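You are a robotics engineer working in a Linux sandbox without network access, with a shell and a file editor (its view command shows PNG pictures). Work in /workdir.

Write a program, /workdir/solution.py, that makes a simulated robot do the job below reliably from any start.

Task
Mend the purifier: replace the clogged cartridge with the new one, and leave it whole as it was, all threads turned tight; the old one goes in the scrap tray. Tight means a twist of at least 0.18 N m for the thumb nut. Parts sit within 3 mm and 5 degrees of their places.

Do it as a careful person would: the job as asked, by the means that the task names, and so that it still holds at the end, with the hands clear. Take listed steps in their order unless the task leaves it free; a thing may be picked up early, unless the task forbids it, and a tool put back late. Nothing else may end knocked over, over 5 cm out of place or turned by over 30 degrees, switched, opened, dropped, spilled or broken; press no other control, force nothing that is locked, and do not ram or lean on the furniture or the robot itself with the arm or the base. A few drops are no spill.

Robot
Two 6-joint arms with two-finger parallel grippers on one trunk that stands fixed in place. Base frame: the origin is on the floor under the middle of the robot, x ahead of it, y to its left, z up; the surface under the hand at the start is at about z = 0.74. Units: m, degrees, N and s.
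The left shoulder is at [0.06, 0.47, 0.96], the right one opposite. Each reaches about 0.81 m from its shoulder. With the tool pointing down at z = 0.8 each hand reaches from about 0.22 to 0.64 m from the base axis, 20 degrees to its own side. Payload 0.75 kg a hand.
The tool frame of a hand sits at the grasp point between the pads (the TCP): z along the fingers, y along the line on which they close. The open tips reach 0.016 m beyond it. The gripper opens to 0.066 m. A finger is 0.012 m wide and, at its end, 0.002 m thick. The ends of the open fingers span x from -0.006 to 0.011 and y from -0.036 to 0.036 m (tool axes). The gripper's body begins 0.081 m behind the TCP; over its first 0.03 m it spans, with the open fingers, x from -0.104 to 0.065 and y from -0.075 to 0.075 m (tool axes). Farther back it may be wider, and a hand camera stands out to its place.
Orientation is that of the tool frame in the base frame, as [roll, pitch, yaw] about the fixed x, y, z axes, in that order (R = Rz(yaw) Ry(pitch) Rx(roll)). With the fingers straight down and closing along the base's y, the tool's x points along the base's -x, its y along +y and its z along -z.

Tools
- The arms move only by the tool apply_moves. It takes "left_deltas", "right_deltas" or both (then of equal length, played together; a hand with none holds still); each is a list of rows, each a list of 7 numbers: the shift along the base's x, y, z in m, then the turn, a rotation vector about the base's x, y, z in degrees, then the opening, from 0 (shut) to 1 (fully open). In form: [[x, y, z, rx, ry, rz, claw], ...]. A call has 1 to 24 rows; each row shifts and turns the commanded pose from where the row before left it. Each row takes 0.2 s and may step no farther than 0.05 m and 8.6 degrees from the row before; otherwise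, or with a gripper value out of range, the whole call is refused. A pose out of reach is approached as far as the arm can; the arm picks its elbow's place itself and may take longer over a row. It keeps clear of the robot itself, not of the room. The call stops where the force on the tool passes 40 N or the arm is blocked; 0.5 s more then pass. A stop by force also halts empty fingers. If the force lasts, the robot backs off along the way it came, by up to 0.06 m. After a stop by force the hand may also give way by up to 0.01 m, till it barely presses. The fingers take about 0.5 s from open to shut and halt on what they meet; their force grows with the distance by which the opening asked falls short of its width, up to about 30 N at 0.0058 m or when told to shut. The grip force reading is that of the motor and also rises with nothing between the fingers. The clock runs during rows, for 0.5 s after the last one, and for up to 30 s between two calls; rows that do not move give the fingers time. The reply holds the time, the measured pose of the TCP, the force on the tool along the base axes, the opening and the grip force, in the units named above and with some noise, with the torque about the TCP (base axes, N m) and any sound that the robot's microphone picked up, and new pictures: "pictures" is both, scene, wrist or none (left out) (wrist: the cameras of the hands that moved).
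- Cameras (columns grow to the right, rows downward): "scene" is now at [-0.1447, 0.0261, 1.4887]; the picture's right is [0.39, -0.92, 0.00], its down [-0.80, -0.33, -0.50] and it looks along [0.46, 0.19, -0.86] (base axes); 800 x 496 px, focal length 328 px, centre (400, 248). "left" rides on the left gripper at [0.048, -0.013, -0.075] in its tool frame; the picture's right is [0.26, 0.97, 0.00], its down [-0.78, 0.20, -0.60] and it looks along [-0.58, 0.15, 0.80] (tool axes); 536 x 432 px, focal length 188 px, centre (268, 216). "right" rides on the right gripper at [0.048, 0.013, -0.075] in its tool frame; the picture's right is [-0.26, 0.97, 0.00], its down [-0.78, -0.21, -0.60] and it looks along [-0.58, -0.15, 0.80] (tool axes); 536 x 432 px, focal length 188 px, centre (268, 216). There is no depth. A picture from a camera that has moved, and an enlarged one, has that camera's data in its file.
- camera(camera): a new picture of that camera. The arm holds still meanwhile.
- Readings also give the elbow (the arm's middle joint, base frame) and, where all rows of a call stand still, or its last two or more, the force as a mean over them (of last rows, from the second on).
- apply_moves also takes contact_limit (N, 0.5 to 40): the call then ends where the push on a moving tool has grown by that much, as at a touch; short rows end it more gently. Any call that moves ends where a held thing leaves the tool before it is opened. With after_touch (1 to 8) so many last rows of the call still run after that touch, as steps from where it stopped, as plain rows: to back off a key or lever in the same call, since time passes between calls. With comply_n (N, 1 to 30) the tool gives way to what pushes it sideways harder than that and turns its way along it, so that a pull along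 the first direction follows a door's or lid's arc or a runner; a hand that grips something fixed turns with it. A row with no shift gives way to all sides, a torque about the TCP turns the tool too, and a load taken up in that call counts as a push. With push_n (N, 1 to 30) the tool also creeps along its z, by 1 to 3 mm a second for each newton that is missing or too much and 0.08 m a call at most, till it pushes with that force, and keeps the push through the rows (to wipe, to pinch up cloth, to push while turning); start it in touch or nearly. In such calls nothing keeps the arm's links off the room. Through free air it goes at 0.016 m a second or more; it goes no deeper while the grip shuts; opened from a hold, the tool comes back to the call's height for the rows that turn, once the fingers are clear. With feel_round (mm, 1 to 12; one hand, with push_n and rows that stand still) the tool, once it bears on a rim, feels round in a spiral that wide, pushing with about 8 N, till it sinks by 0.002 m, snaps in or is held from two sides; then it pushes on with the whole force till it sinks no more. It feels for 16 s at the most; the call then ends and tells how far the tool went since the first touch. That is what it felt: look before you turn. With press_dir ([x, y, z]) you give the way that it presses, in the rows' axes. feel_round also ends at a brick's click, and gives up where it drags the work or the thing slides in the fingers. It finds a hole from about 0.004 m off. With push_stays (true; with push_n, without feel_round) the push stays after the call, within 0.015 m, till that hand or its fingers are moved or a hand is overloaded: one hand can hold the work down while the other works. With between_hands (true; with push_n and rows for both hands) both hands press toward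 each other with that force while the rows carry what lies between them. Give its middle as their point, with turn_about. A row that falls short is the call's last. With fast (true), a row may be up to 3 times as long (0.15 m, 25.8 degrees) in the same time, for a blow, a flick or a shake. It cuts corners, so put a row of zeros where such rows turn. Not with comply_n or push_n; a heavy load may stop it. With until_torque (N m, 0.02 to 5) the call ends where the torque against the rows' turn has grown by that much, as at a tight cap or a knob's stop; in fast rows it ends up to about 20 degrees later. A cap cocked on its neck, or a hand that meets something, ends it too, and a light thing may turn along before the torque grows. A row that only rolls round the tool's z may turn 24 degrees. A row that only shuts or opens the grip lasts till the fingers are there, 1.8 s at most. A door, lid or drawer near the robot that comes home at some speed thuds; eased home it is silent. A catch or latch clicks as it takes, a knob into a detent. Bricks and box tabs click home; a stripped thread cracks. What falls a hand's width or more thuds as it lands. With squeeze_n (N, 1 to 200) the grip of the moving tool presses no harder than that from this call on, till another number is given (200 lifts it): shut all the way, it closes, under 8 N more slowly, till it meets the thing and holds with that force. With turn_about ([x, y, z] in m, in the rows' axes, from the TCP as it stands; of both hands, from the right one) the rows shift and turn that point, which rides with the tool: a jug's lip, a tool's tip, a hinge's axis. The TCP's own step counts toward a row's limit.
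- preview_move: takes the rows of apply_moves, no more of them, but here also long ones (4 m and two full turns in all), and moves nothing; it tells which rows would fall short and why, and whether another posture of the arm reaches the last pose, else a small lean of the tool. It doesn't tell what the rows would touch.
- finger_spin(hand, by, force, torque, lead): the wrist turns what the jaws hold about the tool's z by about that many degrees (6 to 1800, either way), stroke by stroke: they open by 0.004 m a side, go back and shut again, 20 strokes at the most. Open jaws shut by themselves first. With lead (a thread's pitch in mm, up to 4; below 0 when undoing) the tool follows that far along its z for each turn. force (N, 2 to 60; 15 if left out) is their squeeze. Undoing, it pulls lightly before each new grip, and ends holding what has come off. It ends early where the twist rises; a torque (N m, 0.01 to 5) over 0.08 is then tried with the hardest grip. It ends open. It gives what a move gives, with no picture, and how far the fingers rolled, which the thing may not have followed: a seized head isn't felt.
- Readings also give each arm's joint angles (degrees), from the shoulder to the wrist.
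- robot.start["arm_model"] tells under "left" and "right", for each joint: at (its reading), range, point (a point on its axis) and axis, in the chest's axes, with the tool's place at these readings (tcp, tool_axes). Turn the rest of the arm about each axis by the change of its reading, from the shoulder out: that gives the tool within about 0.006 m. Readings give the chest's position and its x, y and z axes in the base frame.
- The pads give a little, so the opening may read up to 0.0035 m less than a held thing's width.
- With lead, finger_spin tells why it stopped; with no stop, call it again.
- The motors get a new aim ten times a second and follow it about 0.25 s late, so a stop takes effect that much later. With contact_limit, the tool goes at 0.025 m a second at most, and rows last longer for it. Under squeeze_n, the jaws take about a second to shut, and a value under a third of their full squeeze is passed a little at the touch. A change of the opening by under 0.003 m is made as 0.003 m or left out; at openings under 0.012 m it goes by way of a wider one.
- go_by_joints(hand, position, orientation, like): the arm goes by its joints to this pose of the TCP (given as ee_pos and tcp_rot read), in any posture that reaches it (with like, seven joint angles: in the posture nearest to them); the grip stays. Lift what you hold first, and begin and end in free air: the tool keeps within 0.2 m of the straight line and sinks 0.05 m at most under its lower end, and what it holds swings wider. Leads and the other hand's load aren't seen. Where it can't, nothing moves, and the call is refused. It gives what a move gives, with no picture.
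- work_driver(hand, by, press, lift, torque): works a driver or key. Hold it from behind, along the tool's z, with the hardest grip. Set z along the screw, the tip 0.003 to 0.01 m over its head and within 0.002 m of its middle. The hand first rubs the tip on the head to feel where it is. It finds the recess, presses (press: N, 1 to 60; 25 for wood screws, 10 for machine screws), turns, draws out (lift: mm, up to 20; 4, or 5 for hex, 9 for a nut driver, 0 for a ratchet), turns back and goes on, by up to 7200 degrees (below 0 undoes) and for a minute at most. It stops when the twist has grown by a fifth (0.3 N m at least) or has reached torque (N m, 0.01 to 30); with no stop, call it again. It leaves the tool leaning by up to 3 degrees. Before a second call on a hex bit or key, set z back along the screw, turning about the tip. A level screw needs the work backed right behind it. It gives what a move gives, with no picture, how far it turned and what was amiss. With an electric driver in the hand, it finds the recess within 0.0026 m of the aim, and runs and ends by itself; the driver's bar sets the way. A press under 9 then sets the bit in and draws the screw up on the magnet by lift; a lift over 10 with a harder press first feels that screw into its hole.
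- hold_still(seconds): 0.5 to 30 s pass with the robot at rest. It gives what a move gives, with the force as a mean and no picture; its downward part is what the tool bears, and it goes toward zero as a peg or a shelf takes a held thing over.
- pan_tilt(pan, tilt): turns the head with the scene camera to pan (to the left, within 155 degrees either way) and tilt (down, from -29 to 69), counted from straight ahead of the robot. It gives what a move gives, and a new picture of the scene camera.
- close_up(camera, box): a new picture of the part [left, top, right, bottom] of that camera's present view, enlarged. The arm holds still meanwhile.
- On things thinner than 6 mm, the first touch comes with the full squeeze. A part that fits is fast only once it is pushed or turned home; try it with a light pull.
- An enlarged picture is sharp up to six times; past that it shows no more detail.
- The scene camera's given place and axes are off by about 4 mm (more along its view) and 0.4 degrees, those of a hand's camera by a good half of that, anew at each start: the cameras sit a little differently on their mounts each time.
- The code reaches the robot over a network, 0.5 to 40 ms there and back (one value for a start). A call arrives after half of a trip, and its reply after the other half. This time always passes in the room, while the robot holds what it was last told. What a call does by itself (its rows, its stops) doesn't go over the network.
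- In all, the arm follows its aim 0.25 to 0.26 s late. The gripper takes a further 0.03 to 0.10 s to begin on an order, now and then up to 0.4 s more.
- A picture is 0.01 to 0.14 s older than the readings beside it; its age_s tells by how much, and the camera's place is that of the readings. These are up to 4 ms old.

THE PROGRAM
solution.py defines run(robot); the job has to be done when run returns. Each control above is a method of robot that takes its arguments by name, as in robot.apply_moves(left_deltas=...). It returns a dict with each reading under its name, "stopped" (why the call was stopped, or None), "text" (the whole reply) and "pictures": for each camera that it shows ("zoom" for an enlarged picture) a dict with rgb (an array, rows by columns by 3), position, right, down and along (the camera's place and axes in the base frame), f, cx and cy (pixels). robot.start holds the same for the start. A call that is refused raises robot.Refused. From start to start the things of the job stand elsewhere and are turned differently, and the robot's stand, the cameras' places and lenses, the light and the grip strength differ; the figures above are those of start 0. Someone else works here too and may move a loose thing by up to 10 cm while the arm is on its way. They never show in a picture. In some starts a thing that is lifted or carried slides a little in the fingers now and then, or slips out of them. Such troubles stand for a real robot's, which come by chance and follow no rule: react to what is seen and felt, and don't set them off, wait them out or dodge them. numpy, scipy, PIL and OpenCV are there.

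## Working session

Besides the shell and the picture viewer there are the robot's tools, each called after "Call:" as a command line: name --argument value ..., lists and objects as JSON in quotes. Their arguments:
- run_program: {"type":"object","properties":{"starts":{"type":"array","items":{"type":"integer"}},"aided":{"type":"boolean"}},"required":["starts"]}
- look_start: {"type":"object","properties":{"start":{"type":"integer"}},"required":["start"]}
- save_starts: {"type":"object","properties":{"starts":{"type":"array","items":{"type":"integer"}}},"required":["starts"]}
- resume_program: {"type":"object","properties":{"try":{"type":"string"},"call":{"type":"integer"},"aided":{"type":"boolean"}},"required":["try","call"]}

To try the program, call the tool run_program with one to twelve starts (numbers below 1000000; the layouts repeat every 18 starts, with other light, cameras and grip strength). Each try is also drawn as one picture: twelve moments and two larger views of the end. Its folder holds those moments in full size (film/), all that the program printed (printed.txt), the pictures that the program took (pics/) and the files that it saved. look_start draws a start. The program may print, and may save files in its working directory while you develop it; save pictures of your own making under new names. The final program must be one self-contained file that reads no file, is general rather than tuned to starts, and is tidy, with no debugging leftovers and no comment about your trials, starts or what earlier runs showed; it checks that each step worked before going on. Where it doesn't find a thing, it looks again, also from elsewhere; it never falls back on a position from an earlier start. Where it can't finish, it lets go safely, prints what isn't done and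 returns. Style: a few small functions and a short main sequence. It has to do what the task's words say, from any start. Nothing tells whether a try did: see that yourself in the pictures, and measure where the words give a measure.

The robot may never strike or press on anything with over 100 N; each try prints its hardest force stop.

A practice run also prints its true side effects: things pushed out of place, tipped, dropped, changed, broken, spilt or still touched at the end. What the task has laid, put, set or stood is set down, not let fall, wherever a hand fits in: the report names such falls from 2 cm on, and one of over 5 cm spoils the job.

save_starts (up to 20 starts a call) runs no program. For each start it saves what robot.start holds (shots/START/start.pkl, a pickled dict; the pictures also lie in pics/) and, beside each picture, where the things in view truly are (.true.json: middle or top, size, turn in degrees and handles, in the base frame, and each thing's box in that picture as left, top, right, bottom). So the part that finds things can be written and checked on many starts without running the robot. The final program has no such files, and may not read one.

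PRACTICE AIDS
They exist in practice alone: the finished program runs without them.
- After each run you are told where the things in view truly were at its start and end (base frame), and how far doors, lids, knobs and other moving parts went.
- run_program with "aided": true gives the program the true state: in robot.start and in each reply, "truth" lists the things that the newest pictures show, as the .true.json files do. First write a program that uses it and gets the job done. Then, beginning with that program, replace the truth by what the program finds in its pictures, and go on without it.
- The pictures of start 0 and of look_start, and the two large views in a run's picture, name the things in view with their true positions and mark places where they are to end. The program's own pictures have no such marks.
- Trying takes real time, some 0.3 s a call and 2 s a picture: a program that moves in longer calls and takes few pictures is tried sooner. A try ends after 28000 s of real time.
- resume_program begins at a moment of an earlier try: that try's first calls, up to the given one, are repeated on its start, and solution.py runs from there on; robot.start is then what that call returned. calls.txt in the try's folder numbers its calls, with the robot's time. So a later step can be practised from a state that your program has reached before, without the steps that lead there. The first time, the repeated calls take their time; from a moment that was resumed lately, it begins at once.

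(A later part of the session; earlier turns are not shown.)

Call:
run_program --starts '[512,513,514,515,516,517,620,621,622,623,624,625]'

```text
start 512: the program ran to its end; ended at 980 s after 740 calls; force stops 0; side effects: none; picture: runs/037_start512/film.png
truly, at the start (base frame, m): purifier base middle [0.424, 0.094, 0.811], turned -24.0 degrees; centring ring middle [0.417, 0.097, 0.834], turned -24.0 degrees; carbon block middle [0.417, 0.097, 0.849], turned -24.0 degrees; clear housing middle [0.417, 0.097, 0.812], turned -24.0 degrees; housing lid middle [0.417, 0.097, 0.864], turned -24.0 degrees; new cartridge middle [0.403, 0.359, 0.759], turned 173.0 degrees; thumb nut middle [0.417, 0.097, 0.879], turned -24.0 degrees; clogged cartridge middle [0.417, 0.097, 0.8], turned -24.0 degrees; filter scrap top [0.339, -0.302, 0.744], turned -83.0 degrees; parts board middle [0.373, 0.253, 0.752], turned -90.0 degrees; leaflet middle [0.545, -0.222, 0.873], turned -88.0 degrees; scrap tray middle [0.339, -0.302, 0.755], turned -83.0 degrees
truly, at the end (base frame, m): purifier base middle [0.424, 0.093, 0.811], turned -24.0 degrees; centring ring middle [0.417, 0.097, 0.766], turned -24.0 degrees; carbon block middle [0.418, 0.096, 0.849], turned -25.0 degrees; clear housing middle [0.418, 0.096, 0.812], turned -24.0 degrees; housing lid middle [0.418, 0.096, 0.864], turned -25.0 degrees; new cartridge middle [0.417, 0.095, 0.8], turned 0.0 degrees; thumb nut middle [0.417, 0.096, 0.879], turned -6.0 degrees; clogged cartridge middle [0.335, -0.3, 0.774], turned 11.0 degrees; filter scrap top [0.339, -0.302, 0.744], turned -83.0 degrees; scrap tray middle [0.339, -0.302, 0.755], turned -83.0 degrees; parts board middle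 [0.373, 0.253, 0.752], turned -90.0 degrees; leaflet middle [0.545, -0.222, 0.873], turned -88.0 degrees

start 513: the program ran to its end; ended at 1136 s after 1173 calls; force stops 0; side effects: none; picture: runs/037_start513/film.png
truly, at the start (base frame, m): purifier base middle [0.426, -0.132, 0.811], turned -139.0 degrees; centring ring middle [0.432, -0.127, 0.766], turned -139.0 degrees; centring ring middle [0.432, -0.127, 0.834], turned -139.0 degrees; carbon block middle [0.432, -0.127, 0.849], turned -139.0 degrees; clear housing middle [0.432, -0.127, 0.812], turned -139.0 degrees; housing lid middle [0.432, -0.127, 0.864], turned -139.0 degrees; new cartridge middle [0.428, 0.143, 0.78], turned -37.0 degrees; thumb nut middle [0.432, -0.127, 0.879], turned -139.0 degrees; clogged cartridge middle [0.432, -0.127, 0.8], turned -139.0 degrees; filter scrap top [0.443, -0.374, 0.744], turned -98.0 degrees; scrap tray middle [0.443, -0.374, 0.755], turned -98.0 degrees; leaflet middle [0.659, -0.265, 0.873], turned -94.0 degrees; parts board middle [0.477, 0.137, 0.752], turned -110.0 degrees
truly, at the end (base frame, m): purifier base middle [0.426, -0.132, 0.811], turned -139.0 degrees; centring ring middle [0.432, -0.127, 0.766], turned -139.0 degrees; centring ring middle [0.432, -0.127, 0.834], turned -139.0 degrees; carbon block middle [0.432, -0.127, 0.849], turned -145.0 degrees; clear housing middle [0.432, -0.126, 0.812], turned -138.0 degrees; housing lid middle [0.432, -0.127, 0.864], turned -138.0 degrees; new cartridge middle [0.432, -0.128, 0.8], turned -173.0 degrees; thumb nut middle [0.369, -0.608, 0.747], turned -90.0 degrees; clogged cartridge middle [0.442, -0.377, 0.774], turned 133.0 degrees; filter scrap top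 [0.443, -0.374, 0.744], turned -98.0 degrees; scrap tray middle [0.443, -0.374, 0.755], turned -98.0 degrees; parts board middle [0.477, 0.137, 0.752], turned -110.0 degrees
Mishap: the thumb nut slipped out of the fingers
Mishap: the thumb nut is nowhere to be seen
Mishap: the thumb nut is nowhere to be seen
Mishap: the thumb nut is nowhere to be seen
Mishap: the thumb nut is nowhere to be seen
Mishap: the thumb nut is nowhere to be seen
Mishap: the thumb nut is nowhere to be seen
Not done: start the thumb nut on its thread; turn the thumb nut tight

start 514: the program ran to its end; ended at 862 s after 663 calls; force stops 0; side effects: none; picture: runs/037_start514/film.png
truly, at the start (base frame, m): purifier base middle [0.474, 0.122, 0.811], turned -113.0 degrees; centring ring middle [0.477, 0.129, 0.766], turned -113.0 degrees; centring ring middle [0.477, 0.129, 0.834], turned -113.0 degrees; carbon block middle [0.477, 0.129, 0.849], turned -113.0 degrees; clear housing middle [0.477, 0.129, 0.812], turned -113.0 degrees; housing lid middle [0.477, 0.129, 0.864], turned -113.0 degrees; new cartridge middle [0.386, 0.312, 0.78], turned -8.0 degrees; thumb nut middle [0.477, 0.129, 0.879], turned -113.0 degrees; clogged cartridge middle [0.477, 0.129, 0.8], turned -113.0 degrees; filter scrap top [0.328, -0.251, 0.744], turned -75.0 degrees; leaflet middle [0.56, -0.196, 0.873], turned -93.0 degrees; scrap tray middle [0.328, -0.251, 0.755], turned -75.0 degrees; parts board middle [0.364, 0.284, 0.752], turned -89.0 degrees
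truly, at the end (base frame, m): purifier base middle [0.474, 0.122, 0.811], turned -113.0 degrees; centring ring middle [0.476, 0.128, 0.766], turned -113.0 degrees; centring ring middle [0.477, 0.128, 0.834], turned -113.0 degrees; carbon block middle [0.476, 0.128, 0.849], turned -113.0 degrees; clear housing middle [0.478, 0.128, 0.812], turned -114.0 degrees; housing lid middle [0.477, 0.128, 0.864], turned -114.0 degrees; new cartridge middle [0.477, 0.128, 0.8], turned -38.0 degrees; thumb nut middle [0.477, 0.129, 0.879], turned -116.0 degrees; clogged cartridge middle [0.328, -0.252, 0.774], turned -171.0 degrees; filter scrap top [0.328, -0.251, 0.744], turned -75.0 degrees; parts board middle [0.364, 0.284, 0.752], turned -89.0 degrees; scrap tray middle [0.328, -0.251, 0.755], turned -75.0 degrees; leaflet middle [0.56, -0.196, 0.873], turned -93.0 degrees

start 515: the program ran to its end; ended at 887 s after 697 calls; force stops 0; side effects: none; picture: runs/037_start515/film.png
truly, at the start (base frame, m): purifier base middle [0.354, 0.022, 0.811], turned -75.0 degrees; centring ring middle [0.352, 0.029, 0.766], turned -75.0 degrees; centring ring middle [0.352, 0.029, 0.834], turned -75.0 degrees; carbon block middle [0.352, 0.029, 0.849], turned -75.0 degrees; clear housing middle [0.352, 0.029, 0.812], turned -75.0 degrees; housing lid middle [0.352, 0.029, 0.864], turned -75.0 degrees; new cartridge middle [0.4, 0.278, 0.78], turned -64.0 degrees; thumb nut middle [0.352, 0.029, 0.879], turned -75.0 degrees; clogged cartridge middle [0.352, 0.029, 0.8], turned -75.0 degrees; filter scrap top [0.341, -0.286, 0.744], turned -102.0 degrees; leaflet middle [0.552, -0.209, 0.873], turned -91.0 degrees; scrap tray middle [0.341, -0.286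, 0.755], turned -102.0 degrees; parts board middle [0.372, 0.251, 0.752], turned -98.0 degrees
truly, at the end (base frame, m): purifier base middle [0.354, 0.022, 0.811], turned -76.0 degrees; centring ring middle [0.353, 0.029, 0.766], turned -75.0 degrees; centring ring middle [0.353, 0.028, 0.834], turned -75.0 degrees; carbon block middle [0.353, 0.028, 0.849], turned -75.0 degrees; clear housing middle [0.352, 0.029, 0.812], turned -76.0 degrees; housing lid middle [0.352, 0.029, 0.864], turned -76.0 degrees; new cartridge middle [0.353, 0.028, 0.8], turned -45.0 degrees; thumb nut middle [0.353, 0.029, 0.879], turned -72.0 degrees; clogged cartridge middle [0.345, -0.287, 0.774], turned -174.0 degrees; filter scrap top [0.341, -0.286, 0.744], turned -102.0 degrees; scrap tray middle [0.341, -0.286, 0.755], turned -102.0 degrees; parts board middle [0.372, 0.251, 0.752], turned -98.0 degrees; leaflet middle [0.552, -0.209, 0.873], turned -91.0 degrees

start 516: the program ran to its end; ended at 870 s after 679 calls; force stops 0; side effects: none; picture: runs/037_start516/film.png
truly, at the start (base frame, m): purifier base middle [0.363, 0.015, 0.811], turned -75.0 degrees; centring ring middle [0.361, 0.022, 0.766], turned -75.0 degrees; centring ring middle [0.361, 0.022, 0.834], turned -75.0 degrees; carbon block middle [0.361, 0.022, 0.849], turned -75.0 degrees; clear housing middle [0.361, 0.022, 0.812], turned -75.0 degrees; housing lid middle [0.361, 0.022, 0.864], turned -75.0 degrees; new cartridge middle [0.394, 0.259, 0.78], turned -158.0 degrees; thumb nut middle [0.361, 0.022, 0.879], turned -75.0 degrees; clogged cartridge middle [0.361, 0.022, 0.8], turned -75.0 degrees; filter scrap top [0.344, -0.234, 0.744], turned -124.0 degrees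; parts board middle [0.412, 0.3, 0.752], turned -95.0 degrees; scrap tray middle [0.344, -0.234, 0.755], turned -124.0 degrees; leaflet middle [0.619, -0.182, 0.873], turned -81.0 degrees
truly, at the end (base frame, m): purifier base middle [0.363, 0.015, 0.811], turned -75.0 degrees; centring ring middle [0.361, 0.021, 0.766], turned -76.0 degrees; centring ring middle [0.361, 0.022, 0.834], turned -76.0 degrees; carbon block middle [0.361, 0.021, 0.849], turned -76.0 degrees; clear housing middle [0.361, 0.022, 0.812], turned -76.0 degrees; housing lid middle [0.361, 0.022, 0.864], turned -77.0 degrees; new cartridge middle [0.361, 0.021, 0.8], turned -137.0 degrees; thumb nut middle [0.361, 0.022, 0.879], turned -73.0 degrees; clogged cartridge middle [0.344, -0.232, 0.774], turned 149.0 degrees; filter scrap top [0.344, -0.234, 0.744], turned -124.0 degrees; scrap tray middle [0.344, -0.234, 0.755], turned -124.0 degrees; parts board middle [0.412, 0.3, 0.752], turned -95.0 degrees; leaflet middle [0.619, -0.182, 0.873], turned -81.0 degrees

start 517: the program ran to its end; ended at 887 s after 675 calls; force stops 0; side effects: none; picture: runs/037_start517/film.png
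truly, at the start (base frame, m): purifier base middle [0.316, 0.005, 0.811], turned -58.0 degrees; centring ring middle [0.312, 0.011, 0.766], turned -58.0 degrees; centring ring middle [0.312, 0.011, 0.834], turned -58.0 degrees; carbon block middle [0.312, 0.011, 0.849], turned -58.0 degrees; clear housing middle [0.312, 0.011, 0.812], turned -58.0 degrees; housing lid middle [0.312, 0.011, 0.864], turned -58.0 degrees; new cartridge middle [0.393, 0.24, 0.78], turned 104.0 degrees; thumb nut middle [0.312, 0.011, 0.879], turned -58.0 degrees; clogged cartridge middle [0.312, 0.011, 0.8], turned -58.0 degrees; filter scrap top [0.408, -0.315, 0.744], turned -84.0 degrees; parts board middle [0.421, 0.227, 0.752], turned -97.0 degrees; scrap tray middle [0.408, -0.315, 0.755], turned -84.0 degrees; leaflet middle [0.587, -0.181, 0.873], turned -91.0 degrees
truly, at the end (base frame, m): purifier base middle [0.313, 0.005, 0.811], turned -60.0 degrees; centring ring middle [0.309, 0.012, 0.766], turned -61.0 degrees; centring ring middle [0.31, 0.012, 0.834], turned -61.0 degrees; carbon block middle [0.309, 0.012, 0.849], turned -61.0 degrees; clear housing middle [0.31, 0.012, 0.812], turned -61.0 degrees; housing lid middle [0.31, 0.011, 0.864], turned -61.0 degrees; new cartridge middle [0.31, 0.012, 0.8], turned 149.0 degrees; thumb nut middle [0.31, 0.012, 0.879], turned -49.0 degrees; clogged cartridge middle [0.405, -0.312, 0.774], turned -171.0 degrees; filter scrap top [0.408, -0.315, 0.744], turned -84.0 degrees; scrap tray middle [0.408, -0.315, 0.755], turned -84.0 degrees; parts board middle [0.421, 0.227, 0.752], turned -97.0 degrees; leaflet middle [0.587, -0.181, 0.873], turned -91.0 degrees

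start 620: the program ran to its end; ended at 988 s after 730 calls; force stops 0; side effects: none; picture: runs/037_start620/film.png
truly, at the start (base frame, m): purifier base middle [0.424, 0.094, 0.811], turned -24.0 degrees; centring ring middle [0.417, 0.097, 0.766], turned -24.0 degrees; centring ring middle [0.417, 0.097, 0.834], turned -24.0 degrees; carbon block middle [0.417, 0.097, 0.849], turned -24.0 degrees; clear housing middle [0.417, 0.097, 0.812], turned -24.0 degrees; housing lid middle [0.417, 0.097, 0.864], turned -24.0 degrees; new cartridge middle [0.403, 0.359, 0.759], turned 173.0 degrees; thumb nut middle [0.417, 0.097, 0.879], turned -24.0 degrees; clogged cartridge middle [0.417, 0.097, 0.8], turned -24.0 degrees; filter scrap top [0.339, -0.302, 0.744], turned -83.0 degrees; parts board middle [0.373, 0.253, 0.752], turned -90.0 degrees; leaflet middle [0.545, -0.222, 0.873], turned -88.0 degrees; scrap tray middle [0.339, -0.302, 0.755], turned -83.0 degrees
truly, at the end (base frame, m): purifier base middle [0.424, 0.093, 0.811], turned -24.0 degrees; centring ring middle [0.418, 0.096, 0.766], turned -24.0 degrees; carbon block middle [0.418, 0.096, 0.849], turned -24.0 degrees; clear housing middle [0.417, 0.096, 0.812], turned -24.0 degrees; housing lid middle [0.417, 0.096, 0.864], turned -25.0 degrees; new cartridge middle [0.418, 0.096, 0.8], turned -1.0 degrees; thumb nut middle [0.417, 0.097, 0.879], turned -3.0 degrees; clogged cartridge middle [0.336, -0.302, 0.774], turned 12.0 degrees; filter scrap top [0.339, -0.302, 0.744], turned -83.0 degrees; scrap tray middle [0.339, -0.302, 0.755], turned -83.0 degrees; parts board middle [0.373, 0.253, 0.752], turned -90.0 degrees; leaflet middle [0.545, -0.222, 0.873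], turned -88.0 degrees

start 621: the program ran to its end; ended at 964 s after 711 calls; force stops 0; side effects: none; picture: runs/037_start621/film.png
truly, at the start (base frame, m): purifier base middle [0.426, -0.132, 0.811], turned -139.0 degrees; centring ring middle [0.432, -0.127, 0.766], turned -139.0 degrees; centring ring middle [0.432, -0.127, 0.834], turned -139.0 degrees; carbon block middle [0.432, -0.127, 0.849], turned -139.0 degrees; clear housing middle [0.432, -0.127, 0.812], turned -139.0 degrees; housing lid middle [0.432, -0.127, 0.864], turned -139.0 degrees; new cartridge middle [0.428, 0.143, 0.78], turned -37.0 degrees; thumb nut middle [0.432, -0.127, 0.879], turned -139.0 degrees; clogged cartridge middle [0.432, -0.127, 0.8], turned -139.0 degrees; filter scrap top [0.443, -0.374, 0.744], turned -98.0 degrees; scrap tray middle [0.443, -0.374, 0.755], turned -98.0 degrees; leaflet middle [0.659, -0.265, 0.873], turned -94.0 degrees; parts board middle [0.477, 0.137, 0.752], turned -110.0 degrees
truly, at the end (base frame, m): purifier base middle [0.426, -0.132, 0.811], turned -139.0 degrees; centring ring middle [0.432, -0.127, 0.766], turned -139.0 degrees; centring ring middle [0.432, -0.127, 0.834], turned -138.0 degrees; carbon block middle [0.432, -0.127, 0.849], turned -138.0 degrees; clear housing middle [0.432, -0.126, 0.812], turned -139.0 degrees; housing lid middle [0.432, -0.127, 0.864], turned -139.0 degrees; new cartridge middle [0.433, -0.127, 0.8], turned -173.0 degrees; thumb nut middle [0.432, -0.127, 0.879], turned -123.0 degrees; clogged cartridge middle [0.44, -0.377, 0.774], turned 132.0 degrees; filter scrap top [0.443, -0.374, 0.744], turned -98.0 degrees; scrap tray middle [0.443, -0.374, 0.755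], turned -98.0 degrees; parts board middle [0.477, 0.137, 0.752], turned -110.0 degrees

start 622: the program ran to its end; ended at 964 s after 1055 calls; force stops 0; side effects: none; picture: runs/037_start622/film.png
truly, at the start (base frame, m): purifier base middle [0.474, 0.122, 0.811], turned -113.0 degrees; carbon block middle [0.477, 0.129, 0.849], turned -113.0 degrees; clear housing middle [0.477, 0.129, 0.812], turned -113.0 degrees; housing lid middle [0.477, 0.129, 0.864], turned -113.0 degrees; new cartridge middle [0.386, 0.312, 0.78], turned -8.0 degrees; thumb nut middle [0.477, 0.129, 0.879], turned -113.0 degrees; clogged cartridge middle [0.477, 0.129, 0.8], turned -113.0 degrees; filter scrap top [0.328, -0.251, 0.744], turned -75.0 degrees; leaflet middle [0.56, -0.196, 0.873], turned -93.0 degrees; scrap tray middle [0.328, -0.251, 0.755], turned -75.0 degrees; parts board middle [0.364, 0.284, 0.752], turned -89.0 degrees
truly, at the end (base frame, m): purifier base middle [0.474, 0.122, 0.811], turned -113.0 degrees; centring ring middle [0.477, 0.128, 0.766], turned -114.0 degrees; carbon block middle [0.477, 0.128, 0.849], turned -113.0 degrees; clear housing middle [0.346, 0.151, 0.79], turned -143.0 degrees; housing lid middle [0.346, 0.156, 0.846], turned -143.0 degrees; new cartridge middle [0.477, 0.128, 0.8], turned -25.0 degrees; thumb nut middle [0.308, 0.371, 0.747], turned 158.0 degrees; clogged cartridge middle [0.327, -0.252, 0.774], turned -155.0 degrees; filter scrap top [0.328, -0.251, 0.744], turned -75.0 degrees; scrap tray middle [0.328, -0.251, 0.755], turned -75.0 degrees; parts board middle [0.364, 0.284, 0.752], turned -89.0 degrees; leaflet middle [0.56, -0.196, 0.873], turned -93.0 degrees
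Mishap: the housing slipped out of the fingers
Mishap: the housing is nowhere to be seen
Mishap: the housing is nowhere to be seen
Mishap: the housing is nowhere to be seen
Mishap: the housing is nowhere to be seen
Mishap: the housing is nowhere to be seen
Mishap: the housing is nowhere to be seen
Not done: put the housing on; put the lid on; start the thumb nut on its thread; turn the thumb nut tight

start 623: the program ran to its end; ended at 883 s after 687 calls; force stops 0; side effects: none; picture: runs/037_start623/film.png
truly, at the start (base frame, m): purifier base middle [0.354, 0.022, 0.811], turned -75.0 degrees; centring ring middle [0.352, 0.029, 0.834], turned -75.0 degrees; carbon block middle [0.352, 0.029, 0.849], turned -75.0 degrees; clear housing middle [0.352, 0.029, 0.812], turned -75.0 degrees; housing lid middle [0.352, 0.029, 0.864], turned -75.0 degrees; new cartridge middle [0.4, 0.278, 0.78], turned -64.0 degrees; thumb nut middle [0.352, 0.029, 0.879], turned -75.0 degrees; clogged cartridge middle [0.352, 0.029, 0.8], turned -75.0 degrees; filter scrap top [0.341, -0.286, 0.744], turned -102.0 degrees; parts board middle [0.372, 0.251, 0.752], turned -98.0 degrees; leaflet middle [0.552, -0.209, 0.873], turned -91.0 degrees; scrap tray middle [0.341, -0.286, 0.755], turned -102.0 degrees
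truly, at the end (base frame, m): purifier base middle [0.354, 0.022, 0.811], turned -76.0 degrees; centring ring middle [0.353, 0.029, 0.834], turned -76.0 degrees; carbon block middle [0.353, 0.029, 0.849], turned -75.0 degrees; clear housing middle [0.353, 0.028, 0.812], turned -77.0 degrees; housing lid middle [0.353, 0.028, 0.864], turned -77.0 degrees; new cartridge middle [0.352, 0.028, 0.8], turned -47.0 degrees; thumb nut middle [0.352, 0.029, 0.879], turned -71.0 degrees; clogged cartridge middle [0.344, -0.281, 0.774], turned 172.0 degrees; filter scrap top [0.341, -0.286, 0.744], turned -102.0 degrees; scrap tray middle [0.341, -0.286, 0.755], turned -102.0 degrees; parts board middle [0.372, 0.251, 0.752], turned -98.0 degrees; leaflet middle [0.552, -0.209, 0.873], turned -91.0 degrees

start 624: the program ran to its end; ended at 868 s after 681 calls; force stops 0; side effects: none; picture: runs/037_start624/film.png
truly, at the start (base frame, m): purifier base middle [0.363, 0.015, 0.811], turned -75.0 degrees; centring ring middle [0.361, 0.022, 0.766], turned -75.0 degrees; centring ring middle [0.361, 0.022, 0.834], turned -75.0 degrees; carbon block middle [0.361, 0.022, 0.849], turned -75.0 degrees; clear housing middle [0.361, 0.022, 0.812], turned -75.0 degrees; housing lid middle [0.361, 0.022, 0.864], turned -75.0 degrees; new cartridge middle [0.394, 0.259, 0.78], turned -158.0 degrees; thumb nut middle [0.361, 0.022, 0.879], turned -75.0 degrees; clogged cartridge middle [0.361, 0.022, 0.8], turned -75.0 degrees; filter scrap top [0.344, -0.234, 0.744], turned -124.0 degrees; scrap tray middle [0.344, -0.234, 0.755], turned -124.0 degrees; parts board middle [0.412, 0.3, 0.752], turned -95.0 degrees; leaflet middle [0.619, -0.182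, 0.873], turned -81.0 degrees
truly, at the end (base frame, m): purifier base middle [0.363, 0.015, 0.811], turned -75.0 degrees; centring ring middle [0.361, 0.022, 0.766], turned -75.0 degrees; centring ring middle [0.361, 0.022, 0.834], turned -75.0 degrees; carbon block middle [0.361, 0.021, 0.849], turned -76.0 degrees; clear housing middle [0.36, 0.022, 0.812], turned -75.0 degrees; housing lid middle [0.361, 0.021, 0.864], turned -76.0 degrees; new cartridge middle [0.361, 0.021, 0.8], turned -137.0 degrees; thumb nut middle [0.361, 0.022, 0.879], turned -73.0 degrees; clogged cartridge middle [0.343, -0.235, 0.774], turned 149.0 degrees; filter scrap top [0.344, -0.233, 0.744], turned -124.0 degrees; scrap tray middle [0.344, -0.233, 0.755], turned -124.0 degrees; parts board middle [0.412, 0.3, 0.752], turned -95.0 degrees; leaflet middle [0.619, -0.182, 0.873], turned -81.0 degrees

start 625: the program ran to its end; ended at 864 s after 654 calls; force stops 0; side effects: none; picture: runs/037_start625/film.png
truly, at the start (base frame, m): purifier base middle [0.316, 0.005, 0.811], turned -58.0 degrees; centring ring middle [0.312, 0.011, 0.766], turned -58.0 degrees; centring ring middle [0.312, 0.011, 0.834], turned -58.0 degrees; carbon block middle [0.312, 0.011, 0.849], turned -58.0 degrees; clear housing middle [0.312, 0.011, 0.812], turned -58.0 degrees; housing lid middle [0.312, 0.011, 0.864], turned -58.0 degrees; new cartridge middle [0.393, 0.24, 0.78], turned 104.0 degrees; thumb nut middle [0.312, 0.011, 0.879], turned -58.0 degrees; clogged cartridge middle [0.312, 0.011, 0.8], turned -58.0 degrees; filter scrap top [0.408, -0.315, 0.744], turned -84.0 degrees; parts board middle [0.421, 0.227, 0.752], turned -97.0 degrees;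 leaflet middle [0.587, -0.181, 0.873], turned -91.0 degrees; scrap tray middle [0.408, -0.315, 0.755], turned -84.0 degrees
truly, at the end (base frame, m): purifier base middle [0.316, 0.005, 0.811], turned -58.0 degrees; centring ring middle [0.312, 0.011, 0.766], turned -59.0 degrees; centring ring middle [0.312, 0.011, 0.834], turned -58.0 degrees; carbon block middle [0.313, 0.011, 0.849], turned -49.0 degrees; clear housing middle [0.312, 0.01, 0.812], turned -58.0 degrees; housing lid middle [0.312, 0.011, 0.864], turned -59.0 degrees; new cartridge middle [0.313, 0.012, 0.8], turned 152.0 degrees; thumb nut middle [0.312, 0.011, 0.879], turned -44.0 degrees; clogged cartridge middle [0.407, -0.311, 0.774], turned -170.0 degrees; filter scrap top [0.409, -0.315, 0.744], turned -84.0 degrees; scrap tray middle [0.409, -0.315, 0.755], turned -84.0 degrees; parts board middle [0.421, 0.227, 0.752], turned -97.0 degrees; leaflet middle [0.587, -0.181, 0.873], turned -91.0 degrees
```

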